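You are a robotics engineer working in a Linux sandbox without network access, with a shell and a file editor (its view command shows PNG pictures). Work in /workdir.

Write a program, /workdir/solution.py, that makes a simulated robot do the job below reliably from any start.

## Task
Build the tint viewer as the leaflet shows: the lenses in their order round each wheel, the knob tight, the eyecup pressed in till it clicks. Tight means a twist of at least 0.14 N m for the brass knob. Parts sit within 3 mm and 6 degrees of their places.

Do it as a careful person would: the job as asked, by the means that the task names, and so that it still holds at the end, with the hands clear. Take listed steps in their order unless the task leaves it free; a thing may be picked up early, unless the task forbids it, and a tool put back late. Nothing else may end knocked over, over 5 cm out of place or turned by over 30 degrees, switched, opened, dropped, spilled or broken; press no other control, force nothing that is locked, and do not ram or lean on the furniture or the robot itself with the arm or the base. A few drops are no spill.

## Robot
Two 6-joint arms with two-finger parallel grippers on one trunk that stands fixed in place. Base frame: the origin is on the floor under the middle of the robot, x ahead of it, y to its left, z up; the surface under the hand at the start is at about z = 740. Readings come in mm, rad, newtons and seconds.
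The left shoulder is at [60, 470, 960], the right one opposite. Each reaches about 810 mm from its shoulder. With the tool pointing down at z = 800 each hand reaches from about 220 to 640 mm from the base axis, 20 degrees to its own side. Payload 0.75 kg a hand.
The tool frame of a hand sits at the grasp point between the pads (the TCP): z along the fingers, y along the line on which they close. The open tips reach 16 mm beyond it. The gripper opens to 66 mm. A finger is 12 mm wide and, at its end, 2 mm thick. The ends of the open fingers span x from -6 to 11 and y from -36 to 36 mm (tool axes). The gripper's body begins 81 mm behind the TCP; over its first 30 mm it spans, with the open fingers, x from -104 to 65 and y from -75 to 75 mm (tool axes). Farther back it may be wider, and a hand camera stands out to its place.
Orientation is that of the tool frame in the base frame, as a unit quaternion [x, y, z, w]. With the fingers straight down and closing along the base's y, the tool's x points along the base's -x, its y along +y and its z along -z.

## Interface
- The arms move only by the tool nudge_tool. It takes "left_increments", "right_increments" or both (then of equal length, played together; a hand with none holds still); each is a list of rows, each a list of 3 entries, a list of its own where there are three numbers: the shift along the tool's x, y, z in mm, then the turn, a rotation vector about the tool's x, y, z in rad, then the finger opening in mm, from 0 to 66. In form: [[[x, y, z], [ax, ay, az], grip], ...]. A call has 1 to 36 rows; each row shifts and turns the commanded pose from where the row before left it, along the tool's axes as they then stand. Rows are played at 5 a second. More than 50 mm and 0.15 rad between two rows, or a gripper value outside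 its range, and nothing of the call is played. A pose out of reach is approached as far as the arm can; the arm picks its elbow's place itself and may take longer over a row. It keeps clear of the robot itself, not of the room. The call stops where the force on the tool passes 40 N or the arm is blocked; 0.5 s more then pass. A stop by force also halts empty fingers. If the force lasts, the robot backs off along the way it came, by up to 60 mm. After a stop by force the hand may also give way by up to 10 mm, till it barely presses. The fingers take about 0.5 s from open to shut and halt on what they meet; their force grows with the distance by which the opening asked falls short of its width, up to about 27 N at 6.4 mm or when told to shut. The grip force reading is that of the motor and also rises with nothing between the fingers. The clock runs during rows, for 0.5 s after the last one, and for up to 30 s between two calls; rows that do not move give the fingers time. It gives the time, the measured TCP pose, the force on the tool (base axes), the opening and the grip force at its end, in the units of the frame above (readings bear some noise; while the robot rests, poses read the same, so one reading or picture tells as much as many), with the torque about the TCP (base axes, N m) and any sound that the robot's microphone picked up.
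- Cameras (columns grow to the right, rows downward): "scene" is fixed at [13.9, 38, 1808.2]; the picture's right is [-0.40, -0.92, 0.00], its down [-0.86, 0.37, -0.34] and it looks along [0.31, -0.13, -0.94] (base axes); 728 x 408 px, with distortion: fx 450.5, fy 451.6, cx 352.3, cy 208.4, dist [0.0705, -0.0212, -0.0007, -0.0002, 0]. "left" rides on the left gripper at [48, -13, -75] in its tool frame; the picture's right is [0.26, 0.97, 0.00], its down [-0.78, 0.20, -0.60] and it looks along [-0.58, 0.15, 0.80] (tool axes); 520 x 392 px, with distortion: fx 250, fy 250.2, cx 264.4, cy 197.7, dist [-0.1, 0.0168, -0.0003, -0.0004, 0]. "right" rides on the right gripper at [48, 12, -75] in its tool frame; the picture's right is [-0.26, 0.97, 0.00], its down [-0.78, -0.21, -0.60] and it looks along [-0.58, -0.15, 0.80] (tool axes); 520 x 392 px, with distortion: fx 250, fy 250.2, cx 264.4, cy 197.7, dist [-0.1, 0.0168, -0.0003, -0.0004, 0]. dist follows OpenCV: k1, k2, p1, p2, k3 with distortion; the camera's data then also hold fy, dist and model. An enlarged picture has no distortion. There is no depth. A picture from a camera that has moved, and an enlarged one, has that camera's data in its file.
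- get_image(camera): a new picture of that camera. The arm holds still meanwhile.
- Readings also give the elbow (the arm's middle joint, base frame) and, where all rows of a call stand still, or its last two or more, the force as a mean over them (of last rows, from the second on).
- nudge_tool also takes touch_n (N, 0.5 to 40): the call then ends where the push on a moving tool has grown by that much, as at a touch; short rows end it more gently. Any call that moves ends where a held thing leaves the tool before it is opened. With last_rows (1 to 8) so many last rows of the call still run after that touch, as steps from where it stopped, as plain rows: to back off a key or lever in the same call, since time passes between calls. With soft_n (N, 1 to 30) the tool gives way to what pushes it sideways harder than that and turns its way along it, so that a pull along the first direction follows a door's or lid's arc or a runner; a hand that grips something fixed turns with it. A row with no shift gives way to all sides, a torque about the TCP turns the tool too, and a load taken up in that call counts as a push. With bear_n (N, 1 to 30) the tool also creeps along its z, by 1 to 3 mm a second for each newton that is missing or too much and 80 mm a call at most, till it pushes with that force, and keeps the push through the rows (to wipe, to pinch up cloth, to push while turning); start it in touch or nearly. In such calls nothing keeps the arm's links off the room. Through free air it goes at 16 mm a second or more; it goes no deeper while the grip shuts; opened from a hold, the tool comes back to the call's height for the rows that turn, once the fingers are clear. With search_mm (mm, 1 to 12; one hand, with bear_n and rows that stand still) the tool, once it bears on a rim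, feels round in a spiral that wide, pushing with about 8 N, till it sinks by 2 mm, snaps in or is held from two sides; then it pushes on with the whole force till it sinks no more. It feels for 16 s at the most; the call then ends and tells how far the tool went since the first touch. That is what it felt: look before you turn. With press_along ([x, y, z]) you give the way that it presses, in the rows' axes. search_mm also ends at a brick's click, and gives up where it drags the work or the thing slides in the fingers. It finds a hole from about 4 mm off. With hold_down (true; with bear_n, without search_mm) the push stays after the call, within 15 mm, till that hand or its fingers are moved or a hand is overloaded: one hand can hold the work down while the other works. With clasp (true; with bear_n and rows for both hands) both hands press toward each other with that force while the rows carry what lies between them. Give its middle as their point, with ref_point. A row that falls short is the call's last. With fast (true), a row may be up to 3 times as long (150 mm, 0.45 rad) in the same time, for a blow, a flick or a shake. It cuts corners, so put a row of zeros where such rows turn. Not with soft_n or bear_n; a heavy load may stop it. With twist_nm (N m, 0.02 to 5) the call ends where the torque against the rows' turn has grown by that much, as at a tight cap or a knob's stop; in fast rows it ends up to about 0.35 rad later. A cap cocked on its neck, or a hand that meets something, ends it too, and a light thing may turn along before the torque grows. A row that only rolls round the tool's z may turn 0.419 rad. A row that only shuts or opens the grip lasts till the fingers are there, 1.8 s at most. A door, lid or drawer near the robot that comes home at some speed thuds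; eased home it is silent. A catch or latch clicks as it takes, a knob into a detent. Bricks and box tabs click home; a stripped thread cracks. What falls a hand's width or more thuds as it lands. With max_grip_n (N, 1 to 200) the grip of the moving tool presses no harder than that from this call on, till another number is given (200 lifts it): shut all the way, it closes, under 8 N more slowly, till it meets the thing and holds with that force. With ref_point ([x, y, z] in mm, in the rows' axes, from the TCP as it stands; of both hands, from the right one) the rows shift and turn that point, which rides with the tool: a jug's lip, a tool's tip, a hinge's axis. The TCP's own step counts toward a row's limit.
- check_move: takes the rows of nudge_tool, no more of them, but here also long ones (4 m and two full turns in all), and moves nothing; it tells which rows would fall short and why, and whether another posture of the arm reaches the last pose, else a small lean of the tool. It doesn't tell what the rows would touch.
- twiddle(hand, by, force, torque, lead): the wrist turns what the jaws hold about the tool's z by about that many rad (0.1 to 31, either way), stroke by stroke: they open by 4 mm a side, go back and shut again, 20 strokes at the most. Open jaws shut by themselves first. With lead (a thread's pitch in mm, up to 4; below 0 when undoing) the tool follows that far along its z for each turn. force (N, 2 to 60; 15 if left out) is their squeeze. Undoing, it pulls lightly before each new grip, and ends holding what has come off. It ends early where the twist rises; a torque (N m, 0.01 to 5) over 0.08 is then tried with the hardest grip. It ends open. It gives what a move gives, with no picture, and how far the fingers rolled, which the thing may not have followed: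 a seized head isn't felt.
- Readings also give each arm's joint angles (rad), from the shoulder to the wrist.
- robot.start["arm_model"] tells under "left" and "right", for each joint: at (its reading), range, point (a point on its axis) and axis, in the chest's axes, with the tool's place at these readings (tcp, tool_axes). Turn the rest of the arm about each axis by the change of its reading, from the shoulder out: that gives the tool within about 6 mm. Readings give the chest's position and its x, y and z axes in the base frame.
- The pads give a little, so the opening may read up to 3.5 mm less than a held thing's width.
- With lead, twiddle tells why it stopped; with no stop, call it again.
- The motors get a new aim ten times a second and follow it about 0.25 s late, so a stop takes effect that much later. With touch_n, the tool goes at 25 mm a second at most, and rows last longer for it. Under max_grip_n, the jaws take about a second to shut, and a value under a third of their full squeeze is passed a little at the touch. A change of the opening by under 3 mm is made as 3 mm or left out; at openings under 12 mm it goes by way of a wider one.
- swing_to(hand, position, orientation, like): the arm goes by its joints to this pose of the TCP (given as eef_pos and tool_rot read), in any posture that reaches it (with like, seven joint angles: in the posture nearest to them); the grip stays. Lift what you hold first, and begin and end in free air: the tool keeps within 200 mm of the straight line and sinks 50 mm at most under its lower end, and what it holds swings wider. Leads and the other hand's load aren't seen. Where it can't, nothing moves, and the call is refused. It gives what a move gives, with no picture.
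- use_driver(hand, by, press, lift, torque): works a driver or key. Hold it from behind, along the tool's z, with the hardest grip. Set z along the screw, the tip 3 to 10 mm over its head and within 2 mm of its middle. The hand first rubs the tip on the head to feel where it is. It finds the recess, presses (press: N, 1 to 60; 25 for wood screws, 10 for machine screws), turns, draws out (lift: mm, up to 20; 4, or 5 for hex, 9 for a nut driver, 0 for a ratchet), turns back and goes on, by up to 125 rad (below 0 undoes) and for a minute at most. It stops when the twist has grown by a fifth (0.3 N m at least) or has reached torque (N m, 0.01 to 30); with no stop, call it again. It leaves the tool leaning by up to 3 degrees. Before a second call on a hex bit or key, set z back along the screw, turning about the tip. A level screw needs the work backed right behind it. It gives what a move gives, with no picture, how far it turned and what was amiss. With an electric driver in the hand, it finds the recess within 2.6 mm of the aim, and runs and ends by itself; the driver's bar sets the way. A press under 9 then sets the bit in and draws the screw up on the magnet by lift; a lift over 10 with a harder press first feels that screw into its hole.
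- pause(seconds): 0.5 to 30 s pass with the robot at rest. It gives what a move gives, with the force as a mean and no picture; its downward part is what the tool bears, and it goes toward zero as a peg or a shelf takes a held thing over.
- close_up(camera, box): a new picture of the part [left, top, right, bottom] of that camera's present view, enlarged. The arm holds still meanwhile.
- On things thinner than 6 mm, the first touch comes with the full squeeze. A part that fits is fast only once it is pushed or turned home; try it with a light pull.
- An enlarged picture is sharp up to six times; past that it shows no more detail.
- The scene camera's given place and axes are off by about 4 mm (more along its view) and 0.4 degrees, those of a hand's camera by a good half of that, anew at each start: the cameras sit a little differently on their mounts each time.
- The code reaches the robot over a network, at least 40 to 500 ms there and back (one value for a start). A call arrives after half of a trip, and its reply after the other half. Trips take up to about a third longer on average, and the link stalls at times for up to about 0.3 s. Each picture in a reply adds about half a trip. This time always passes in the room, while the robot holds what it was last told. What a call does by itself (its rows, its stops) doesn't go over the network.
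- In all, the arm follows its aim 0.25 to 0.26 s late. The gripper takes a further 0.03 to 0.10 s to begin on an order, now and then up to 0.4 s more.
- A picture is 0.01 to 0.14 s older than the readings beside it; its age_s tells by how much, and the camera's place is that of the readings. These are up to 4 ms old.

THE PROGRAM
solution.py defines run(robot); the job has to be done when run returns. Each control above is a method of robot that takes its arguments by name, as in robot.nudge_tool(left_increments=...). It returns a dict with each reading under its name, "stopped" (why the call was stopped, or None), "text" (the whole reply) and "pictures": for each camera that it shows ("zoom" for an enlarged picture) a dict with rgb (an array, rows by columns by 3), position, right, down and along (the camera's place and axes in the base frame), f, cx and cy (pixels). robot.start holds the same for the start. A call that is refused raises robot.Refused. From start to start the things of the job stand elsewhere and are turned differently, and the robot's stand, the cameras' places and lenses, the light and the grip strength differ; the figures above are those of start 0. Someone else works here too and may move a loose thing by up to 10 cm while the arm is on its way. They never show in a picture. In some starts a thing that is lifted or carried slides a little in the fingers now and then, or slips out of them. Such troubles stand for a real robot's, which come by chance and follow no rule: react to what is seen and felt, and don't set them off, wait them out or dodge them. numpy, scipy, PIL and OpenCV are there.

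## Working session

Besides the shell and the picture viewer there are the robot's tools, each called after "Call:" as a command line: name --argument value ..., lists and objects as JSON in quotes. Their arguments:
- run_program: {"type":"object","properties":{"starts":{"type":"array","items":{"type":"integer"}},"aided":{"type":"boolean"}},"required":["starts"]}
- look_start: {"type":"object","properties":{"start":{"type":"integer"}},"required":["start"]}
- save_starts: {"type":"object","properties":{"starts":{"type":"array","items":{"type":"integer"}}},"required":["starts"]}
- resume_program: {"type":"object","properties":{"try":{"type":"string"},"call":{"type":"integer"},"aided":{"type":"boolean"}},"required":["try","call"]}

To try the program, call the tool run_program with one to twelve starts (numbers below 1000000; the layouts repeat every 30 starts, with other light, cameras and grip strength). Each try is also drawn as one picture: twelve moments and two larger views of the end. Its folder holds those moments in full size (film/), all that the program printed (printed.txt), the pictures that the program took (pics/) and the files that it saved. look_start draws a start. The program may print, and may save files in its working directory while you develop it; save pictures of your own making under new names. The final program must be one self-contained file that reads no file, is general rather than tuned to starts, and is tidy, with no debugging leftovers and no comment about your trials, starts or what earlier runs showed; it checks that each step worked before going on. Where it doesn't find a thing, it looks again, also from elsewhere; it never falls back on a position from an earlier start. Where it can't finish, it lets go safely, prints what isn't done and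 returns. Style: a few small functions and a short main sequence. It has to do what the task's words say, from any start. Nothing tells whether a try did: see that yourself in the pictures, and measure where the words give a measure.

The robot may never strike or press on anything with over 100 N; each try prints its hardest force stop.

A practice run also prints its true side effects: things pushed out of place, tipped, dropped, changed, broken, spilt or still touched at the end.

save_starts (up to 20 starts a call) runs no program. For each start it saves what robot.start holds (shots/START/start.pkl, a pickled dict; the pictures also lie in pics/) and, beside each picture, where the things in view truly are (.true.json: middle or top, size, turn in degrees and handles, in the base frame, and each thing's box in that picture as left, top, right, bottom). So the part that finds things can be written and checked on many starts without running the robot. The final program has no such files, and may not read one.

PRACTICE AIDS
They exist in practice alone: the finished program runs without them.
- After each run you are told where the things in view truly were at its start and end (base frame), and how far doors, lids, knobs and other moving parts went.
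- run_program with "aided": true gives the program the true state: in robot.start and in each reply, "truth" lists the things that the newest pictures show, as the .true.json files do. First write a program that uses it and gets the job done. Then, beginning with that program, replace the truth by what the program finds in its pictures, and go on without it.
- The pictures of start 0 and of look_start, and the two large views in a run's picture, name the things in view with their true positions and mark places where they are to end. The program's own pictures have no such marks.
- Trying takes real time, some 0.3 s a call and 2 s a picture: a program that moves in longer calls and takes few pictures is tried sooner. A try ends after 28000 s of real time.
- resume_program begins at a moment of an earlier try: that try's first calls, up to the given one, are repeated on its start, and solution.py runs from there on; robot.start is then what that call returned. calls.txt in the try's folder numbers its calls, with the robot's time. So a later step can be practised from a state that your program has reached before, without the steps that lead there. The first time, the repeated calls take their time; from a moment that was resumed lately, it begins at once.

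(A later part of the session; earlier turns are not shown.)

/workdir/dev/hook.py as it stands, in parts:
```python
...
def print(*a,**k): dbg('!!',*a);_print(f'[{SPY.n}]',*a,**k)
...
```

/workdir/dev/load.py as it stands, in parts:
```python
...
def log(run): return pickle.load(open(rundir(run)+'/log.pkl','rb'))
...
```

```bash
cd /workdir && cat src/g_plan.py src/b_shapes.py; cat dev/hook.py dev/faults.py dev/ed.py
```

```text
# ---------------------------------------------------------------- planning

LEANS = (0, 0.07, 0.14, 0.21, 0.3, 0.4, 0.5, 0.6, 0.7, 0.8, 0.9)
ANY_LEAN = np.arange(-12, 12) * np.pi / 12
STOPOVER = 3.0                         # the cost of setting a part down on the way, in the units of `efforts`


class Seat(Part):
    """A place for a part, on a parent or on the bench, and how deep the part slides down to it."""

    def __init__(self, parent, local, depth=0.0):
        self.parent, self.local, self.depth = parent, local, depth


def turns(shape):
    """The turns about its own axis that a part may have in the fingers."""
    step = np.pi if shape is BRIDGE else np.pi / 12
    return np.array([upright(0, 0, 0, yaw) for yaw in np.arange(0, 2 * np.pi, step)])


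def grips(shape, leans=LEANS):
    """The ways to hold a part, as tool poses in its frame: a row for each place and lean, a column for each turn."""
    heights = (shape.hold, shape.hold + 4.3, min(2 * shape.middle[2] - 2.5, shape.hold + 10))
    return np.array([turns(shape) @ hand_pose((x + np.clip(8 * np.sin(lean), -4, 4), 0,
                                               np.interp(abs(lean), (0, 1, np.pi), heights)), 0, lean)
                     for x in ((0, -36, 36) if shape is BRIDGE else (0,)) for lean in leans])


def strain(arm, tools, twist=1.3):
    """How awkward these poses are for an arm's joints; infinite if it is stretched out or its wrist may lock."""
    q, stretch = abs(arm.posture(tools)), arm.stretch(tools)
    cost = 0.4 * (q[..., 3] + q[..., 5]) + 6 * np.maximum(0.6 - q[..., 4], 0) + np.maximum(stretch - 560, 0) / 30
    easy = (q < (2.7, 1.15, 3, twist, 2.05, 2.7)).all(-1) & (q[..., 4] > 0.3)
    return np.where(easy & (220 < stretch) & (stretch < 588), cost, np.inf)


def efforts(bench, part, T, holds, rise):
    """For each arm and hold, how awkward it is to hold the part at T and up to `rise` above it."""
    points, tools, gap = bench.obstacles(part, T), T @ holds, part.shape.width + 12
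    corners, lean = np.vstack(gripper_bodies(gap)), np.arccos(-tools[..., 2, 2].clip(-1, 1))
    lowest = (tools[..., 2, :3] @ corners.T + 0.1 * corners[:, 2]).min(-1) + tools[..., 2, 3]
    off_middle = norm((holds[..., :3, :3] @ TIP + holds[..., :3, 3])[..., :2], axis=-1)
    ground = moved(T, part.shape.skin)[:, 2].min()
    cost = np.where(lowest > ground - 3, 3 * lean + 10 * lean ** 2 + off_middle / 30, np.inf)
    cost += sum(10 * (abs((tools - blocked) * (40, 40, 40, 1)).max((-1, -2)) < 14) for blocked in bench.blocked)
    costs = np.array([cost + np.maximum(strain(arm, tools), strain(arm, raised(tools, rise))) for arm in bench.arms])
    for row, column in zip(*np.nonzero(np.isfinite(costs).any(0))):
        costs[:, row, column] += max(5 - clearance(tools[row, column], gap, points), 0) ** 2 / 4
    return costs


def seating(bench, part, seat, holds):
    """The efforts at a seat; in a leaning hand, a part tends to jam on a long way down."""
    jamming = 0.6 * seat.depth * np.maximum(np.arccos(-holds[..., 2, 2].clip(-1, 1)) - 0.3, 0)
    return efforts(bench, part, seat.pose(), holds, seat.depth + 20) + np.minimum(jamming, 12)


def leg(shape, taking, leaving):
    """The cheapest way from one place to another in one grip: its cost, and (arm, row, column there, column here)."""
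    n = taking.shape[-1]
    alike = (np.arange(n)[:, None] - np.arange(n)) * shape.repeat % n == 0
    total = np.where(alike, taking[..., None] + leaving[..., None, :], np.inf)
    choice = np.unravel_index(total.argmin(), total.shape)
    return total[choice], choice


def free_spots(bench, part):
    """Seats on the table and in the trays where a part can be set down."""
    taken = [extent(*thing) for thing in bench.things(part) + bench.stands]
    trays = np.array([extent(TRAY, T) for T in bench.trays])
    yaws = np.arange(0, 2 * np.pi, np.pi / 4) if part.shape is BRIDGE else [0.0]
    places = [moved(T, (*berth, 0))[:2] for T, berth in zip(bench.trays, BERTHS)]
    places += itertools.product(bench.front() + np.arange(70, 330, 35), np.arange(-350, 351, 35))
    for (x, y), yaw in itertools.product(places, yaws):
        own = extent(part.shape, upright(x, y, 0, yaw))
        if min(apart(own, other) for other in taken) > (5 if part.shape is WHEEL else 12):
            if (trays - own).min(1).max() > 14:
                yield Seat(None, upright(x, y, FLOOR, yaw))
            elif (trays.max(0) - own).min() > 0 and min(apart(own, tray) for tray in trays) > 8:
                yield Seat(None, upright(x, y, TABLE, yaw))


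def route(bench, part, seat):
    """How a part best gets on toward its seat: the arm, its hold, and where it goes next; None if there is no way."""
    shape = part.shape
    holds = fresh = grips(shape)
    if part.parent in bench.arms:
        holds = (turns(shape) @ inv(part.local))[None]
        taking = np.full((2, *holds.shape[:2]), np.inf)
        taking[bench.arms.index(part.parent), 0, 0] = 0
    else:
        taking = efforts(bench, part, part.pose(), holds, 55)
    best, choice, stop = *leg(shape, taking, seating(bench, part, seat, holds)), seat
    if best > 8 and np.isfinite(taking).any():
        onward = seating(bench, part, seat, fresh)
        for spot in free_spots(bench, part):
            there = efforts(bench, part, spot.pose(), fresh, 55)
            cost, first = leg(shape, taking, there if holds is fresh else efforts(bench, part, spot.pose(), holds, 55))
            cost += STOPOVER + leg(shape, there, onward)[0]
            if cost < best:
                best, choice, stop = cost, first, spot
    if best > 60:
        return None
    arm, row, start, end = choice
    turn = holds[row, end] @ inv(holds[row, start])
    return bench.arms[arm], holds[row, start], Seat(stop.parent, stop.local @ turn, stop.depth)


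def best_hold(bench, part, holds, rise, *poses):
    """The arm and the hold that suit these poses of a part best."""
    costs = sum(efforts(bench, part, T, holds, rise) for T in poses)
    index, row, column = np.unravel_index(costs.argmin(), costs.shape)
    if costs.min() == np.inf:
        raise Mishap("neither hand can get at it")
    return bench.arms[index], holds[row, column]


def resting_place(bench, arm, part):
    """The tool's pose that sets a held part down on the handiest free spot, as level as the hand can hold it."""
    attitudes = [hand_pose((0, 0, 0), 0, lean) @ part.local for lean in np.arange(-0.7, 0.95, 0.05)]
    for slanted in sorted(attitudes, key=lambda T: -abs(T[2, 2]) - 0.2 * T[2, 2])[::2]:
        points = moved(slanted, part.shape.skin)
        slanted = frame(-np.r_[moved(slanted, part.shape.middle)[:2], points[:, 2].min()]) @ slanted
        holds = (inv(slanted) @ turns(part.shape) @ slanted @ inv(part.local))[None]
        poses = [spot.pose() @ slanted for spot in free_spots(bench, part)]
        costs = np.array([efforts(bench, part, T, holds, 40)[bench.arms.index(arm), 0] for T in poses])
        if costs.min(initial=np.inf) < 30:
            spot, turn = np.unravel_index(costs.argmin(), costs.shape)
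            return poses[spot] @ holds[0, turn]
    raise Mishap("there is no place to set it down")


def meeting(bench, part, giver, taker):
    """A part's pose in the air with its top toward the taker, and the taker's hold, across the giver's fingers."""
    poses = frame((bench.front() + 110, 0, 980), (np.pi / 2 * np.sign(giver.shoulder[1]), 0, 0)) @ turns(part.shape)
    across = np.arctan2(part.local[1, 1], part.local[1, 0])
    holds = np.array([hand_pose((0, 0, part.shape.hold), across + turn) for turn in (0, np.pi)])
    costs = strain(giver, poses @ inv(part.local), 2.8)[:, None] + strain(taker, poses[:, None] @ holds, 2.8)
    row, column = np.unravel_index(costs.argmin(), costs.shape)
    return poses[row], holds[column]


def work_place(bench):
    """The shift along the table that brings the base best within both arms' reach."""
    T = bench.base.pose()
    shifts = np.array(list(itertools.product(np.arange(-200, 41, 5.0), np.arange(-130, 131, 5.0))))
    own, along = extent(BASE, T), shifts @ COMPASS
    allowed = shifts[:, 0] > min(bench.front() - moved(T, BASE.skin)[:, 0].min(), -1)
    for shape, pose in [(TRAY, tray) for tray in bench.trays] + bench.things(*bench.family(bench.base)):
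        other = extent(shape, pose)
        allowed &= apart(own + np.maximum(along, 0), other) > min(10, apart(own, other) - 1)
    near, far = np.sort([norm(T[:2, 3] + shifts - arm.shoulder[:2], axis=1) for arm in bench.arms], 0)
    cost = np.maximum(far, 560) + 3 * np.maximum(near - 530, 0) + 0.2 * norm(shifts, axis=1)
    return shifts[np.where(allowed, cost, np.inf).argmin()]

# ---------------------------------------------------------------- shapes

def arc(x, y, z, r, start=0.0, end=2 * np.pi):
    """Points and tangents along a level arc."""
    n = int(np.clip(r * 2.5, 20, 120) * (end - start) / (2 * np.pi)) + 1
    a = start + (np.arange(n) + 0.5) * (end - start) / n
    return np.c_[x + r * np.cos(a), y + r * np.sin(a), z + 0 * a, -np.sin(a), np.cos(a), 0 * a]


def line(a, b, spacing=4.0):
    a, b = np.array(a, float), np.array(b, float)
    n = max(3, int(norm(b - a) / spacing))
    share = (np.arange(n)[:, None] + 0.5) / n
    return np.c_[a + (b - a) * share, np.tile((b - a) / norm(b - a), (n, 1))]


def outline(x0, x1, half, z, corner=0.0):
    """The edges of a level rectangle with rounded corners, anticlockwise."""
    centres = [(x1 - corner, half - corner), (x0 + corner, half - corner),
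               (x0 + corner, corner - half), (x1 - corner, corner - half)]
    parts = []
    for k, centre in enumerate(centres):
        out = polar(corner, k * np.pi / 2)
        parts.append(line((*(centres[k - 1] + out), z), (*(centre + out), z)))
        parts += [arc(*centre, z, corner, k * np.pi / 2, (k + 1) * np.pi / 2)] if corner else []
    return np.vstack(parts)


def hole(x, y, z, r):
    """Points and tangents along a level circle, clockwise."""
    return arc(x, y, z, r) * (1, 1, 1, -1, -1, -1)


def placed(T, edges):
    return np.c_[moved(T, edges[:, :3]), edges[:, 3:] @ T[:3, :3].T]


ROUND = 24                             # a round part counts as looking the same so often in a full turn


class Shape:
    """A part as edges and upright drums (x, y, r, z0, z1, holes). Brows show only from behind, soles from below."""

    def __init__(self, edges, drums=(), brows=(), soles=(), width=0, hold=0, repeat=ROUND, face=(0, 0), slant=np.pi):
        self.fixed, self.brows, self.soles = (np.vstack([np.zeros((0, 6)), *e]) for e in (edges, brows, soles))
        self.drums = drums
        self.width, self.hold = width, hold       # where it is gripped: how wide it is there, and how high that is
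        self.repeat = repeat                      # how often it looks the same in a full turn
        self.slant = slant                        # how far from upright it is looked for after a fall
        self.face = arc(0, 0, *face)[:, :3]       # a ring (height, radius) on its top that shows its colour
        self.middle = np.array([0, 0, face[0] / 2])
        mantles = [arc(x, y, z, r)[::2] for x, y, r, z0, z1, _ in drums
                   for z in np.linspace(z0, z1, 2 + int(z1 - z0) // 8)]
        self.skin = np.vstack([self.fixed, self.soles, *mantles])[:, :3]
        self.radius = norm(self.skin[:, :2], axis=1).max()

    def yaws(self):
        """The turns about the upright, as rotation vectors, after which it looks different."""
        return spins(np.arange(0, 2 * np.pi / self.repeat, 0.13) if self.repeat < ROUND else [0])

    def tumbles(self):
        """The turns from upright, as rotation vectors, in which it may lie after a fall."""
        step = np.pi / 8 if self.repeat == ROUND else 0.2
        slants = Rotation.from_rotvec([(*polar(slant, side), 0) for slant in np.arange(0, self.slant + 0.01, step)
                                       for side in np.arange(0, 2 * np.pi, step / (np.sin(slant) + 0.01))])
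        return np.vstack([(slants * Rotation.from_rotvec(yaw)).as_rotvec() for yaw in self.yaws()])

    def edges(self, eye):
        parts = [self.fixed, self.brows[np.cross(eye - self.brows[:, :3], self.brows[:, 3:])[:, 2] < 0]]
        parts += [self.soles] if eye[2] < 0 else []
        for x, y, r, z0, z1, _ in self.drums:
            away = eye[:2] - (x, y)
            if norm(away) > 1.3 * r and z1 - z0 > 6:
                for s in (-1, 1):
                    p = (x, y) + polar(r, np.arctan2(away[1], away[0]) + s * np.arccos(r / norm(away)))
                    parts.append(line((*p, z0 + 1), (*p, z1 - 1), 2.5))
        return np.vstack(parts)

    def holds(self, points):
        """Which of the points, in the part's frame, lie well inside it."""
        return self.hides(points, points + (0, 0, 0.01), -1.5)

    def hides(self, points, eye, margin=-0.35):
        """Which of the points, in the part's frame, lie behind it as seen from the eye."""
        hidden = np.zeros(len(points), bool)
        ray = eye - points
        rise = np.where(abs(ray[:, 2]) < 1e-6, 1e-6, ray[:, 2])
        for x, y, r, z0, z1, holes in self.drums:
            span = np.sort([(z0 - margin - points[:, 2]) / rise, (z1 + margin - points[:, 2]) / rise], 0).clip(0, 1)
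            a, b = (points[:, :2] + ray[:, :2] * s[:, None] for s in span)
            share = (((x, y) - a) * (b - a)).sum(1) / (((b - a) ** 2).sum(1) + 1e-9)
            hit = (span[1] > span[0]) & (norm(a + (b - a) * share.clip(0, 1)[:, None] - (x, y), axis=1) < r + margin)
            for hx, hy, hr in holes:
                hit &= np.maximum(norm(a - (hx, hy), axis=1), norm(b - (hx, hy), axis=1)) > hr - margin
            hidden |= hit
        return hidden


def joined(things):
    """One shape out of several upright (shape, pose) pairs."""
    drums = [(*moved(T, (x, y, 0))[:2], r, z0 + T[2, 3], z1 + T[2, 3],
              [(*moved(T, (hx, hy, 0))[:2], hr) for hx, hy, hr in holes])
             for shape, T in things for x, y, r, z0, z1, holes in shape.drums]
    edges, brows = zip(*[(placed(T, shape.fixed), placed(T, shape.brows)) for shape, T in things])
    return Shape(edges, drums, brows, repeat=things[0][0].repeat)


SEATS = [polar(54, k * np.pi / 3) for k in range(6)]
POST = 97.0
TRAY = Shape([outline(-165, 165, 138, 12, 5), outline(-160, 160, 133, 12)], repeat=2)
RIM = Shape([outline(-165 - more, 165 + more, 138 + more, 12) for more in (-9, -6, -3, 0, 3)])       # with a margin
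BASE = Shape([outline(-75, 115, 75, 0), outline(36.5, 72.3, 17.8, 0), arc(0, 0, 0, 5), arc(POST, 0, 0, 8),
              arc(0, 0, 80, 3.1), arc(POST, 0, 60.3, 8), arc(POST, 0, 73, 3)],
             [(0, 0, 5, 0, 68, []), (0, 0, 3.7, 68, 80, []), (POST, 0, 8, 0, 60.4, []), (POST, 0, 4, 60.4, 73, [])],
             width=10, hold=12, repeat=1)
WHEEL = Shape([arc(0, 0, 0.4, 80)] + [arc(*c, 0.4, 17.3) for c in SEATS],
              [(0, 0, 80, 0, 5, [(*c, 17.2) for c in SEATS]), (0, 0, 15, 5, 18, [])],
              [arc(0, 0, 4.6, 80), arc(0, 0, 17.3, 14.8)] + [hole(*c, 4.3, 17.2) for c in SEATS],
              width=30, hold=8, repeat=6, face=(5, 28), slant=1.0)
STACK = Shape([], [(0, 0, 80, -30, 12, [])])        # the top wheel with its lenses and all that is under it
LENS = Shape([arc(0, 0, 13.5, 19.9), arc(0, 0, 14, 15.4), arc(0, 0, 12.1, 14.1), arc(0, 0, 5.9, 19.9)],
             [(0, 0, 20, 5.5, 14, [(0, 0, 15.3)]), (0, 0, 16.6, 0.8, 12, [])],
             soles=[arc(0, 0, 0, 16), arc(0, 0, 0, 14)], width=40, hold=7, face=(14, 17.6))
SPACER = Shape([arc(0, 0, 7.75, 12.85), arc(0, 0, 7.05, 5.3), arc(0, 0, 0.3, 13)],
               [(0, 0, 13, 0, 8, [(0, 0, 6)])], width=26, hold=2, face=(8, 9.5), slant=np.pi / 2)
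KNOB = Shape([arc(0, 0, z, r) for z, r in ((18, 13.35), (16.5, 14.85), (6, 14.55), (2, 8.5))],
             [(0, 0, 14.9, 6, 16.6, []), (0, 0, 8.8, 2, 6, []), (0, 0, 13.9, 16, 18, [])],
             soles=[arc(0, 0, 2, 4.85)], width=30, hold=5, face=(18, 9))
EYECUP = Shape([arc(0, 0, z, r) for z, r in ((27.6, 20.4), (28, 17.9), (24, 13.9), (6.4, 20.45), (3, 13.9))],
               [(0, 0, 20.45, 6.4, 24, [(0, 0, 13.9)]), (0, 0, 20.45, 24, 27.6, [(0, 0, 18)]),
                (0, 0, 17, 3, 6.4, [(0, 0, 13.9)])],
               soles=[arc(0, 0, 0, 16.5), arc(0, 0, 0, 13.9)], width=41, hold=10, face=(28, 19))
BRIDGE_HOLES = [(-54, 0, 5.45), (0, 0, 17.3), (POST - 54, 0, 4.55)]
BRIDGE = Shape([outline(-68.7, 56.7, 22.2, 0.15, 14), arc(0, 0, 0.6, 17.3)],
               [(x, y, 14, 0, 6, BRIDGE_HOLES) for x in np.linspace(-55.5, 42.7, 9) for y in (-8.8, 8.8)],
               [outline(-69.3, 56.85, 22.95, 5.5, 14)] + [hole(x, y, 5.9, r) for x, y, r in BRIDGE_HOLES],
               width=46, hold=0, repeat=1, face=(6, 20), slant=0.6)

TIP = np.array([3.2, 0.0, 16.0])       # the middle of the fingers' ends in the tool frame


def finger_edges(gap):
    ends = [((8.1, 0, 16), (-1.7, 0, 16)), ((-2.4, 0.2, 14), (-14.5, 3.46, -20)), ((8.5, 2.85, 14), (12.4, 11.04, -5))]
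    return Shape([line(*((np.array(pair) + (0, gap / 2, 0)) * (1, s, 1)), 1.2) for pair in ends for s in (-1, 1)])


def finger_bodies(gap):
    """The corners of convex bodies that enclose the fingers."""
    blade = [(9, -0.7, 17), (-2.5, -0.7, 17), (9, 3, 17), (19, 24, -30), (19, 3, -30), (-30, 5, -55), (-30, 30, -55)]
    root = [(x, y, z) for x, z in ((14, -31), (24, -35), (30, -43), (31, -55), (-30, -55), (20, -64)) for y in (3, 60)]
    return [(np.array(body) + (0, gap / 2, 0)) * (1, s, 1) for body in (blade, root) for s in (-1, 1)]


def box(xs, ys, zs):
    return np.array(list(itertools.product(xs, ys, zs)), float)


def gripper_bodies(gap):
    return finger_bodies(gap) + [box((-104, 65), (-75, 75), (-81, -200)), box((34, 62), (-27, 27), (-66, -81))]


@functools.lru_cache
def gripper_faces(gap):
    return [ConvexHull(body).equations for body in gripper_bodies(gap)]


def clearance(tool, gap, points):
    """About how far the gripper stays from the nearest of the points."""
    local = moved(inv(tool), points)
    local = local[(local[:, 2] < 26) & (abs(local[:, 0]) < 115) & (abs(local[:, 1]) < 100)]
    return min((local @ faces[:, :3].T + faces[:, 3]).max(1).min(initial=9) for faces in gripper_faces(gap))
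# ---- development logging
import pickle, time, traceback, sys
np.set_printoptions(suppress=True, precision=2, linewidth=200)
LOG=[]
class Spy:
    def __init__(s,r): s.r=r; s.start=r.start; s.Refused=r.Refused; s.n=0; s.t=0; s.last=r.start
    def __getattr__(s,k):
        f=getattr(s.r,k)
        def g(**a):
            r=f(**a); s.n+=1; s.t=r.get('t',s.t)
            if 't' in r: s.last=r
            if r.get('truth'): s.truth=r['truth']
            if r.get('stopped'): dbg('  STOP',k,r['stopped'])
            if k!='close_up':
                for l in r.get('text','').splitlines():
                    if l.strip() and not l.startswith(('t:','left','right','chest','stops so far')): dbg('  TEXT',l[:300],[x for x in r if not x.startswith(('left','right','chest')) and x not in('t','text','stopped','pictures')])
            LOG.append(dict(kind='call',n=s.n,name=k,args={x:(len(y) if 'incre' in x else y) for x,y in a.items()},r={x:y for x,y in r.items() if x!='pictures'}))
            return r
        return g
def packed(p): return dict(p,rgb=None,jpg=cv2.imencode('.jpg',p['rgb'],[cv2.IMWRITE_JPEG_QUALITY,93,cv2.IMWRITE_JPEG_SAMPLING_FACTOR,cv2.IMWRITE_JPEG_SAMPLING_FACTOR_444])[1])
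_vi=View.__init__
def _vinit(s,picture,pose,blockers=()):
    _vi(s,picture,pose,blockers); s.rec=dict(kind='view',n=SPY.n,pic=packed(picture),pose=pose,blockers=blockers,fits=[],tag=''); LOG.append(s.rec)
View.__init__=_vinit
_vf=View.fit
def _vfit(s,shape,guess,*a,**k):
    T,q=_vf(s,shape,guess,*a,**k); name=[n for n,v in globals().items() if v is shape]
    others=k.get('others',a[1] if len(a)>1 else ())
    P,_=s.edges(shape,T,others); P=P[s.shows(P)] if len(P) else P
    s.rec['fits'].append(dict(id=len(shape.fixed),name=name[0] if name else '?',guess=guess,T=T,q=q,px=s.pixels(P).astype(np.float32))); return T,q
View.fit=_vfit
_print=print
DBG=open('dbg.txt','w')
def dbg(*a): _print(f'[{SPY.n} {SPY.t:.0f}s]',*a,file=DBG,flush=True)
def print(*a,**k): dbg('!!',*a);_print(f'[{SPY.n}]',*a,**k)
def nm(sh): return [n for n,v in globals().items() if v is sh][0]
def deg(a): return round(float(np.degrees(a)),1)
def wrap(name,after=None,before=None,owner=None):
    f=getattr(owner,name) if owner else globals().get(name)
    if f is None: return
    def g(*a,**k):
        c=before(*a,**k) if before else None
        r=f(*a,**k)
        if after: after(r,c,*a,**k)
        return r
    setattr(owner,name,g) if owner else globals().__setitem__(name,g)
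def facing(T): return round(deg(np.arctan2(-T[0,1],T[1,1])))
def d6(A,B):
    d=difference(A,B);return f'{d[:3].round(1)} {np.degrees(d[3:]).round(1)}'
def lastq(): return round(float(max([f['q'] for f in [e for e in LOG if e['kind']=='view'][-1]['fits']]+[0])),2)
wrap('route',lambda r,c,b,p,s:dbg('route NONE',p.pose()[:3,2:].T) if r is None else dbg('route',r[0].side,'lean',round(float(np.arccos(-r[1][2,2].clip(-1,1))),2),'facing',facing(p.pose()@r[1]),facing(r[2].pose()@r[1]),'from',p.pose()[:3,3].round(),'to',r[2].pose()[:3,3].round(),'' if r[2].parent else 'STOPOVER'))
wrap('sight_work',lambda r,c,b,a:dbg('  work','NONE' if not r else d6(b.top.pose(),c[0]),'post',deg(heading(b.base.pose())-c[1]),'wheel',deg(heading(b.top.local)),[round(float(max(f['q'] for f in g)),2) for _,g in itertools.groupby([e for e in LOG if e['kind']=='view'][-1]['fits'],lambda f:f['id'])]),lambda b,a:(b.top.pose(),heading(b.base.pose())),owner=Bench)
wrap('sight',lambda r,c,b,a,p,*k:None if p is b.top else dbg('  sight',nm(p.shape),'NONE' if not r else d6(p.pose(),c),lastq()),lambda b,a,p:p.pose(),owner=Bench)
0 and wrap('find_post',lambda r,c,b,a:dbg('  post',d6(b.base.pose(),c),lastq()),lambda b,a:b.base.pose(),owner=Bench)
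def _pl(r,c,a,*k,**kw): LOG.append(dict(kind='play',n=SPY.n,side=a.side,aim=a.aim.copy(),q=a.q.copy(),pose=a.pose(),force=a.force,torque=np.array(r[a.side+'_torque']),J=a.rates(a.nominal,a.q)))
wrap('play',_pl,owner=Arm)
wrap('push',lambda r,c,a,q,f:dbg('  push',f,d6(a.pose(),a.pose(q)),a.force,((a.aim-a.q)*1000).round(),'gap',a.gap),owner=Arm)
wrap('roll',lambda r,c,a,g,*k,**kw:dbg('  roll %.2f'%a.rolled(),'twist',a.twist,'lag %.3f'%(a.aim-a.q)[5],difference(a.pose(),c)[:3],a.force,r or '') if g>c0[0] else None,lambda a,*k,**kw:(c0.__setitem__(0,a.rolled()),a.pose())[1],owner=Arm)
c0=[0]
wrap('check_hold',lambda r,c,b,a,p,*k:dbg('  hold',r,d6(p.pose(),c),lastq(),'gap',a.gap),lambda b,a,p,*k:p.pose())
wrap('settle',lambda r,c,a,T,*k,**kw:dbg('  settle',SPY.n-c,d6(a.pose(),T)),lambda *a,**k:SPY.n,owner=Arm)
wrap('grip',lambda r,c,a,o,*k:dbg('  grip',o,'gap',a.gap,d6(a.pose(),c)),lambda a,o,*k:a.pose(),owner=Arm)
LOW=[None]
def _lb(a,T,*k): LOW[0]=(T,[])
def _la(r,c,a,T,*k): dbg('  lower',' '.join(LOW[0][1]),'|',d6(a.pose(),T));LOW[0]=None
wrap('lower',_la,_lb)
def _ga(r,c,a,*P,**k):
    if LOW[0]: d=difference(a.pose(),LOW[0][0]);LOW[0][1].append(('W' if len(P)>3 else '')+f'{P[-1][2,3]-LOW[0][0][2,3]:.0f}>{d[2]:.1f}({norm(d[:2]):.1f})')
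wrap('go',_ga,owner=Arm)
def _rb(b):
    if LOW[0]: dbg('  lower failed',' '.join(LOW[0][1]));LOW[0]=None
wrap('recover',None,_rb)
wrap('inspect',lambda r,c,b,sh,g,*k,**kw:dbg('inspect',nm(sh),g[:3,3].round(),lastq(),f'+ {b.parts[-1].middle().round()} tilt {deg(tilt(b.parts[-1].pose()))}' if r else ''),None,owner=Bench)
wrap('scan',None,lambda b,p,*k:dbg('scan',p.round(),k),owner=Bench)
wrap('confirm',lambda r,c,b,a,sh,T:dbg('  confirm',r,lastq()),owner=Bench)
wrap('work_place',lambda r,c,b:norm(r)>20 and dbg('work_place',r,b.base.pose()[:3,3],deg(heading(b.base.pose()))))
wrap('name_lenses',lambda r,c,b:c and dbg('names',' '.join(f'{p.name}:{p.viewer.side[0]}:{p.middle()[0]:.0f},{p.middle()[1]:.0f}:'+','.join(f'{v:.0f}' for v in np.exp(p.colour)-8) for p in c)),lambda b:[p for p in b.parts if p.shape is LENS and p.name is None],owner=Bench)
wrap('adjust',lambda r,c,cal:dbg('adjust',r[-1].round(1),'max',r.max().round(1)),owner=Calibration)
STEP=[0];SKIP=[0];RESULTS=[]
_persist=globals().get('persist')
DEPTH=[0]
def persist(bench,what,*a):
    if DEPTH[0]: dbg('-- again',what);return _persist(bench,what,*a)
    DEPTH[0]=1
    try: return persist1(bench,what,*a)
    finally: DEPTH[0]=0
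wrap('find_tray',lambda r,c,b,g:dbg('tray','NONE' if r is None else d6(r,g),lastq()),owner=Bench)
def persist1(bench,what,*a):
    STEP[0]+=1
    if STEP[0]<=SKIP[0]: return RESULTS[STEP[0]-1]
    if SKIP[0] and STEP[0]>SKIP[0]+globals().get('STEPS',99): raise SystemError('enough')
    checkpoint(f'step {STEP[0]} {what}',(bench,RESULTS));RESULTS.append(_persist(bench,what,*a));return RESULTS[-1]
def resume(robot):
    bench,res=STATE();res=[None]*globals().get("PAD",0)+res;RESULTS[:]=res;SKIP[0]=len(res)
    for a in bench.arms:a.clicked=getattr(a,'clicked',False)
    build(bench);clear_hands(bench)
_run=globals().get('run')
def run(robot):
    global SPY
    SPY=Spy(robot); SPY.truth=robot.start.get('truth'); LOG.append(dict(kind='start',start=dict(robot.start))); t0=time.time()
    try: (globals().get('test') or (resume if 'STATE' in globals() else _run))(SPY)
    except SystemError: pass
    except Exception: print(traceback.format_exc()[-900:])
    finally:
        pickle.dump(LOG,open('log.pkl','wb')); print('real %.0f s, cpu %.0f s'%(time.time()-t0,time.process_time()))
def checkpoint(tag,state):
    import copy
    class P(pickle.Pickler):
        def persistent_id(s,o):
            if o is SPY: return 'SPY'
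            if isinstance(o,Shape):
                for n,v in globals().items():
                    if v is o: return 'G'+n
            if isinstance(o,type) and globals().get(o.__name__) is o and o.__module__==Arm.__module__: return 'G'+o.__name__
    with open(f'ck_{SPY.n}.pkl','wb') as f: P(f).dump(state)
    dbg('== checkpoint',tag)
def restore(b64,n):
    import base64,io,zlib
    class U(pickle.Unpickler):
        def persistent_load(s,i): return SPY if i=='SPY' else globals()[i[1:]]
    SPY.n=n
    st=U(io.BytesIO(zlib.decompress(base64.b64decode(b64)))).load()
    for p in st[0].parts: p.fallen=getattr(p,'fallen',False)
    if not hasattr(st[0],'blocked'): st[0].blocked=[];st[0].lost=[]
    return st
# ---- practice only: lets go of a carried part now and then, to exercise the recovery
RNG=np.random.default_rng();FAULT=dict(bench=None,count=None,done=0);RATE=globals().get('RATE',0.2);MOST=globals().get('MOST',6)
def _cl(r,c,b,a,p,*k):
    global RNG
    if FAULT['bench'] is None: RNG=np.random.default_rng(int(abs(SPY.start['left_eef_pos'][0]*977+SPY.start['pictures']['left']['f']*1e4)))
    FAULT['bench']=b;FAULT['count']=None
    if p is not b.top and FAULT['done']<MOST and RNG.random()<{KNOB:0.3,WHEEL:0.15,EYECUP:0.5,BRIDGE:0.5,SPACER:0.12,LENS:0.08}[p.shape]*(0.15 if p.fallen else 1): FAULT['count']=1
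wrap('close_on',_cl)
_play=Arm.play
def _fplay(s,rows,**o):
    b=FAULT['bench']
    if FAULT['count'] and b.held(s) and len(rows)>11 and s.opening==0:
        FAULT['count']=None;FAULT['done']+=1
        k=int(RNG.integers(2,len(rows)+1));part=b.held(s)
        rows=rows[:k]+[[r[0],r[1],min(s.gap+6,66.)] for r in (rows[k:]+s.still(2))[:2]]
        rows+=[[[0,0,0],[0,0,0],rows[-1][2]]]*2
        _play(s,rows,**o);dbg('FAULT',nm(part.shape),part.name,part.middle().round(),'base',b.base.pose()[:2,3].round());_play(s,s.still(4))
        s.lose_track();raise Mishap('(let go on purpose)')
    return _play(s,rows,**o)
Arm.play=_fplay
def sub(p,a,b,cnt=1):
    p='/workdir/'+p;s=open(p).read();assert s.count(a)>=1,(p,a);open(p,'w').write(s.replace(a,b) if cnt==0 else s.replace(a,b,cnt))
def between(p,a,b,new):
    p='/workdir/'+p;s=open(p).read();i=s.index(a);j=s.index(b,i) if b else len(s);open(p,'w').write(s[:i]+new+s[j:])
A,B,C,D,E,F,G,H,I='src/a_geo.py src/b_shapes.py src/c_view.py src/d_arm.py src/e_calib.py src/f_bench.py src/g_plan.py src/h_handle.py src/i_main.py'.split();HOOK='dev/hook.py'
```

```bash
cd /workdir && awk -F'[][ ]' '$2>=935 && $2<=1012' runs/050_start86/dbg.txt | cut -c1-220; sed -n 955,995p runs/050_start86/calls.txt | cut -c1-200
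```

```text
[935 1741s]   settle 0 [-0.4  0.3  1.5] [0.2 0.1 0.1]
[936 1742s]   grip 0 gap 29.2 [ 0.5 -0.4  0. ] [-0. -0. -0.]
[937 1750s]   roll 2.50 twist 0.03 lag 0.008 [-0.36  0.58 -0.42] [ 1.2  0.3 -6.3] 
[938 1752s]   grip 42 gap 42.2 [-0.   0.   0.1] [ 0.   0.  -0.3]
[940 1755s]   sight KNOB [-0.1  0.1 -0.6] [ 0. -0.  0.] 0.92
[941 1757s]   settle 0 [-0.3 -0.6 -0.9] [-0.1  0.2 -0. ]
[942 1759s]   grip 0 gap 29.2 [-0.2  0.2 -0. ] [ 0.  -0.   0.1]
[943 1764s]   roll 2.50 twist 0.04 lag 0.008 [ 0.68  0.55 -1.3 ] [0.8 0.6 1.9] 
[944 1766s]   grip 42 gap 42.0 [-1.3 -1.3 -3.3] [-0.2  0.2 -0.5]
[946 1769s]   sight KNOB [ 0.2 -0.1 -1.1] [ 0. -0.  0.] 0.87
[947 1771s]   settle 0 [0.6 0.2 0.7] [-0.2 -0.1 -0. ]
[948 1773s]   grip 0 gap 29.2 [0.9 0.3 2. ] [ 0.3 -0.  -0.1]
[949 1779s]   roll 2.50 twist 0.01 lag 0.010 [-1.85  1.52  0.59] [ 2.5  2.1 -2.9] 
[950 1780s]   grip 42 gap 42.2 [-0. -0. -0.] [-0.  -0.  -0.2]
[952 1784s]   sight KNOB [-0.   0.  -0.8] [ 0. -0.  0.] 0.88
[953 1786s]   settle 0 [-0.1  0.4 -1.1] [0.2 0.  0. ]
[954 1788s]   grip 0 gap 29.2 [-0.1 -0.3 -0.5] [-0.1  0.1 -0. ]
[955 1792s]   roll 2.50 twist 0.02 lag 0.013 [-0.09  0.6  -0.89] [ 0.2  0.7 -0.3] 
[956 1794s]   grip 42 gap 42.0 [-0.2 -0.2  0. ] [-0.1  0.  -0.2]
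[958 1797s]   sight KNOB [-0.1  0.1 -1.2] [-0. -0.  0.] 0.87
[959 1799s]   settle 0 [-0.  -0.6  1.1] [-0.2  0.1 -0. ]
[960 1801s]   grip 0 gap 29.2 [0.2 0.8 0.1] [ 0.2 -0.1  0.1]
[961 1803s]   STOP nudge_tool stopped in row 10 (right hand): the torque grew by the amount asked; the commanded pose is now the measured one
[961 1803s]   TEXT stopped in row 10 (right hand): the torque grew by the amount asked; the commanded pose is now the measured one ['stopped in row 10 (right hand)']
[961 1803s]   roll -0.68 twist -0.19 lag 0.000 [-2.13 -0.6  -0.32] [-1.4 -0.4  0.6] stopped in row 10 (right hand): the torque grew by the amount asked; the commanded pose is now the measured one
[962 1805s]   grip 0 gap 29.2 [-0.  0. -0.] [-0.  -0.   0.1]
[963 1806s]   roll -0.63 twist 0.2 lag 0.051 [-0.01  0.   -0.  ] [-1.7 -1.8  0.7] 
[964 1806s]   roll -0.58 twist 0.26 lag 0.055 [-0.01 -0.09 -0.  ] [-1.2 -2.1 -0.4] 
[965 1807s]   roll -0.53 twist 0.24 lag 0.057 [-0.04 -0.02  0.  ] [ 0.5 -0.7 -1.2] 
[966 1808s]   roll -0.48 twist 0.24 lag 0.056 [-0.12 -0.08 -0.01] [-2.3 -2.9  0.4] 
[967 1810s]   grip 42 gap 42.0 [-0.   0.   0.3] [ 0.   0.  -1.6]
[971 1814s]   sight KNOB [-1.7 -0.6  0.9] [0. 0. 0.] 0.87
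[971 1814s] !! The knob is tight at 0.22 N m.
[971 1814s] == checkpoint step 27 eyecup
[971 1814s] route right lean 0.07 facing 30 43 from [ 584. -200.  745.] to [403. -74. 818.] 
[973 1818s]   sight EYECUP [-1.7 -1.3 -0.2] [ 0. -0. -0.] 0.94
[978 1825s]   settle 0 [ 0.5 -0.4 -0. ] [ 0.   0.1 -0.2]
[979 1825s]   sight EYECUP [-0.1  0.2 -0.1] [ 0. -0. -0.] 0.93
[980 1827s]   grip 0 gap 39.8 [-0.1 -0.2 -0.1] [-0.1 -0.1 -0.1]
[983 1832s]   hold True [ 1.  -0.6 -1.3] [ 0.4 -0.9 -0. ] 0.93 gap 39.6
[984 1832s]   work [-1.5 -0.1  0.2] [0.  0.  0.5] post 0.7 wheel -0.0 [0.63, 0.53]
[985 1837s]   settle 0 [-1.   0.1 -0.7] [ 0.  -0.1  0.1]
[987 1840s]   lower 8>7.3(1.0) 2>2.9(1.4) -2>1.7(1.1) | [0.2 1.1 1.7] [ 0.3 -0.4  0.2]
[989 1842s]   grip 50 gap 49.6 [ 0.2 -0.2 -0. ] [-0.  -0.1  0. ]
[992 1845s]   sight EYECUP [-0.   0.5 -1.4] [-0. -0. -0.] 0.91
[992 1845s] == checkpoint step 28 pressing the eyecup in
[994 1847s]   work [-0.5 -0.3 -0. ] [0.  0.  0.1] post -0.1 wheel 0.1 [0.66, 0.59]
[996 1852s]   settle 0 [-0.5 -0.1  0.9] [ 0.1 -0.1  0.2]
[998 1854s]   push 6 [-0.1 -0.  -0.1] [-0.1 -0.1  0.1] [ 0.5  3.  12.5] [-1.  9.  3.  2.  3.  3.] gap 32.4
[999 1856s]   push 11 [-0.1 -0.  -0.1] [ 0.  -0.1  0.1] [ 2.7  3.1 18. ] [-0. 21.  8.  1.  7.  3.] gap 32.6
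[1000 1857s]   push 16 [-0.4 -0.  -0.3] [-0.1 -0.3  0.2] [ 1.3  1.2 21.6] [-2. 33. 15.  4.  8.  2.] gap 32.4
[1001 1858s]   push 20 [-0.5 -0.  -0.3] [-0.2 -0.4  0.3] [ 2.9  3.4 24.1] [-3. 41. 21.  7.  8.  1.] gap 32.6
[1002 1860s]   push 24 [-0.5 -0.1 -0.4] [-0.1 -0.3  0.3] [ 2.8  4.  29.5] [-2. 49. 28.  5.  8.  2.] gap 32.6
[1003 1861s]   push 27 [-0.4 -0.1 -0.5] [-0.2 -0.4  0.2] [ 4.1  6.7 38.6] [-2. 56. 32.  6.  8.  1.] gap 32.6
[1004 1864s]   push 0 [ 0.1 -0.1  0.3] [-0.1  0.1  0. ] [-0.1  0.4 10.1] [ 0. -5. -3. -0. -2.  3.] gap 32.6
[1006 1867s] !! pressing the eyecup in: it does not click
[1012 1872s]   work [0.3 0.2 0.1] [0.  0.  0.1] post 0.0 wheel 0.2 [0.65, 0.48]
955 1792.5 s nudge_tool
956 1794.1 s nudge_tool
957 1797.4 s nudge_tool
958 1797.6 s close_up
959 1799.1 s nudge_tool
960 1800.8 s nudge_tool
961 1803.4 s nudge_tool
962 1804.7 s nudge_tool
963 1805.5 s nudge_tool
964 1806.5 s nudge_tool
965 1807.4 s nudge_tool
966 1808.3 s nudge_tool
967 1809.8 s nudge_tool
968 1811.7 s nudge_tool
969 1813.1 s nudge_tool
970 1814.1 s swing_to
971 1814.2 s close_up
972 1817.7 s nudge_tool
973 1817.9 s close_up
974 1819.6 s nudge_tool
975 1820.9 s nudge_tool
976 1822.2 s nudge_tool
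977 1823.5 s nudge_tool
978 1824.8 s nudge_tool
979 1825.0 s close_up
980 1826.8 s nudge_tool
981 1828.7 s nudge_tool
982 1832.2 s nudge_tool
983 1832.4 s close_up
984 1833.6 s close_up
985 1836.8 s nudge_tool
986 1838.2 s nudge_tool
987 1839.5 s nudge_tool
988 1840.8 s nudge_tool
989 1842.3 s nudge_tool
990 1843.8 s nudge_tool
991 1845.1 s nudge_tool
992 1845.3 s close_up
993 1846.9 s nudge_tool
994 1847.1 s close_up
995 1850.3 s nudge_tool
```

```bash
cd /workdir && cat dev/load.py; ls runs/050_start86 | head -50; python3 - <<'E'
import pickle
L=pickle.load(open('runs/050_start86/log.pkl','rb'))
for e in L:
    if e['kind']=='call' and 984<=e['n']<=1006 and e['name']!='close_up':
        r=e['r'];print(e['n'],r['right_eef_pos'],r['right_ft_force'],r['right_finger_gap'],r.get('heard'))
print([ (e['n'],e['r'].get('heard')) for e in L if e['kind']=='call' and e['r'].get('heard')])
E
grep -c . runs/050_start86/printed.txt; cat runs/050_start86/printed.txt | cut -c1-200
```

```text
import pickle,numpy as np,sys,cv2,glob
sys.path.insert(0,'/workdir/dev')
exec(''.join(open(f).read() for f in sorted(glob.glob('/workdir/src/*.py'))))
np.set_printoptions(suppress=True,precision=2,linewidth=200)
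def rundir(run): return sorted(glob.glob(f'/workdir/runs/*{run}') or glob.glob(f'/workdir/runs/*{run}*'))[-1]
def log(run): return pickle.load(open(rundir(run)+'/log.pkl','rb'))
def views(run): return [e for e in log(run) if e['kind']=='view']
def view(e): return View(dict(e['pic'],rgb=cv2.imdecode(e['pic']['jpg'],1)) if 'jpg' in e['pic'] else e['pic'],e['pose'],e['blockers'])
class Fake:
    def __init__(s,start): s.start=start
def state(run,n=None):
    d=rundir(run);f=sorted(glob.glob(d+'/ck_*.pkl'),key=lambda f:int(f.split('ck_')[1][:-4]))[0] if n is None else f'{d}/ck_{n}.pkl'
    class U(pickle.Unpickler):
        def persistent_load(s,i): return None if i=='SPY' else globals()[i[1:]]
    st=U(open(f,'rb')).load()
    for p in st[0].parts: p.fallen=getattr(p,'fallen',False)
    if not hasattr(st[0],'blocked'): st[0].blocked=[];st[0].lost=[]
    return st
def before(run,n):
    return state(run,max(k for k in (int(f.split('ck_')[1][:-4]) for f in glob.glob(rundir(run)+'/ck_*.pkl')) if k<=n))[0]
def aimed(v,b,z):
    a=min(b.arms,key=lambda a:norm(a.shoulder-v.eye));d=v.pose[:3,:3]@moved(inv(a.camera),TIP);return v.eye+d*(z-v.eye[2])/d[2]
calls.txt
ck_120.pkl
ck_169.pkl
ck_2.pkl
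ck_200.pkl
ck_207.pkl
ck_236.pkl
ck_258.pkl
ck_332.pkl
ck_354.pkl
ck_376.pkl
ck_398.pkl
ck_41.pkl
ck_422.pkl
ck_450.pkl
ck_458.pkl
ck_484.pkl
ck_505.pkl
ck_528.pkl
ck_551.pkl
ck_611.pkl
ck_634.pkl
ck_694.pkl
ck_750.pkl
ck_774.pkl
ck_885.pkl
ck_909.pkl
ck_971.pkl
ck_992.pkl
dbg.txt
film
film.png
log.pkl
pics
printed.txt
solution.py
985 [405.6, -67.2, 852.9] [-2.5, -2.2, 1.1] 39.6 None
986 [406.7, -65.8, 848.5] [0.4, -0.3, 0.8] 39.6 None
987 [406.8, -66.1, 847.3] [-0.2, -1.3, 11.0] 39.6 None
988 [406.8, -66.2, 847.4] [0.1, 1.3, 5.4] 39.6 None
989 [407.0, -66.4, 847.4] [0.6, -0.3, -0.5] 49.6 None
990 [407.8, -66.2, 863.1] [1.1, 1.1, -1.7] 49.6 None
991 [407.4, -66.9, 896.7] [0.8, 1.6, -2.0] 49.6 None
993 [407.5, -66.5, 892.4] [-2.7, -3.4, 0.6] 32.6 None
995 [406.1, -67.7, 879.4] [0.8, 0.1, 0.9] 32.6 None
996 [406.0, -67.8, 868.0] [-0.4, 0.1, 1.2] 32.6 None
997 [405.9, -68.0, 861.0] [0.5, 1.4, 2.8] 32.8 None
998 [405.8, -68.0, 860.9] [0.5, 3.0, 12.5] 32.4 None
999 [405.8, -68.0, 860.9] [2.7, 3.1, 18.0] 32.6 None
1000 [405.5, -68.0, 860.8] [1.3, 1.2, 21.6] 32.4 None
1001 [405.4, -68.0, 860.8] [2.9, 3.4, 24.1] 32.6 None
1002 [405.4, -68.1, 860.7] [2.8, 4.0, 29.5] 32.6 None
1003 [405.4, -68.1, 860.6] [4.1, 6.7, 38.6] 32.6 None
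1004 [405.5, -68.2, 860.9] [-0.1, 0.4, 10.1] 32.6 None
1005 [406.1, -67.6, 879.6] [2.7, 2.8, -0.9] 32.6 None
1006 [406.1, -68.2, 909.9] [0.2, 0.4, -1.8] 32.6 None
[]
17
[267] brown lens: it is not where it should be
[563] blue lens: (let go on purpose)
[649] cream lens: (let go on purpose)
[811] bridge: (let go on purpose)
[971] The knob is tight at 0.22 N m.
[1006] pressing the eyecup in: it does not click
[1021] pressing the eyecup in: the right arm stopped: stopped in row 3 (right hand): the force on the tool passed its limit at 41 N (the readings are from after the stop); the commanded pose is now th
[1039] pressing the eyecup in: the right arm stopped: stopped in row 3 (right hand): the force on the tool passed its limit at 45 N (the readings are from after the stop); the commanded pose is now th
[1060] pressing the eyecup in: it does not click
[1078] pressing the eyecup in: it does not click
[1095] pressing the eyecup in: it does not click
[1114] pressing the eyecup in: the right arm stopped: stopped in row 3 (right hand): the force on the tool passed its limit at 40 N (the readings are from after the stop); the commanded pose is now th
[1131] pressing the eyecup in: the right arm stopped: stopped in row 3 (right hand): the force on the tool passed its limit at 41 N (the readings are from after the stop); the commanded pose is now th
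[1153] pressing the eyecup in: it does not click
[1168] pressing the eyecup in: the right arm stopped: stopped in row 3 (right hand): the force on the tool passed its limit at 40 N (the readings are from after the stop); the commanded pose is now th
[1168] The tint viewer is not finished, from this step on: pressing the eyecup in: the right arm stopped: stopped in row 3 (right hand): the force on the tool passed its limit at 40 N (the readings ar
[1174] real 3343 s, cpu 346 s
```

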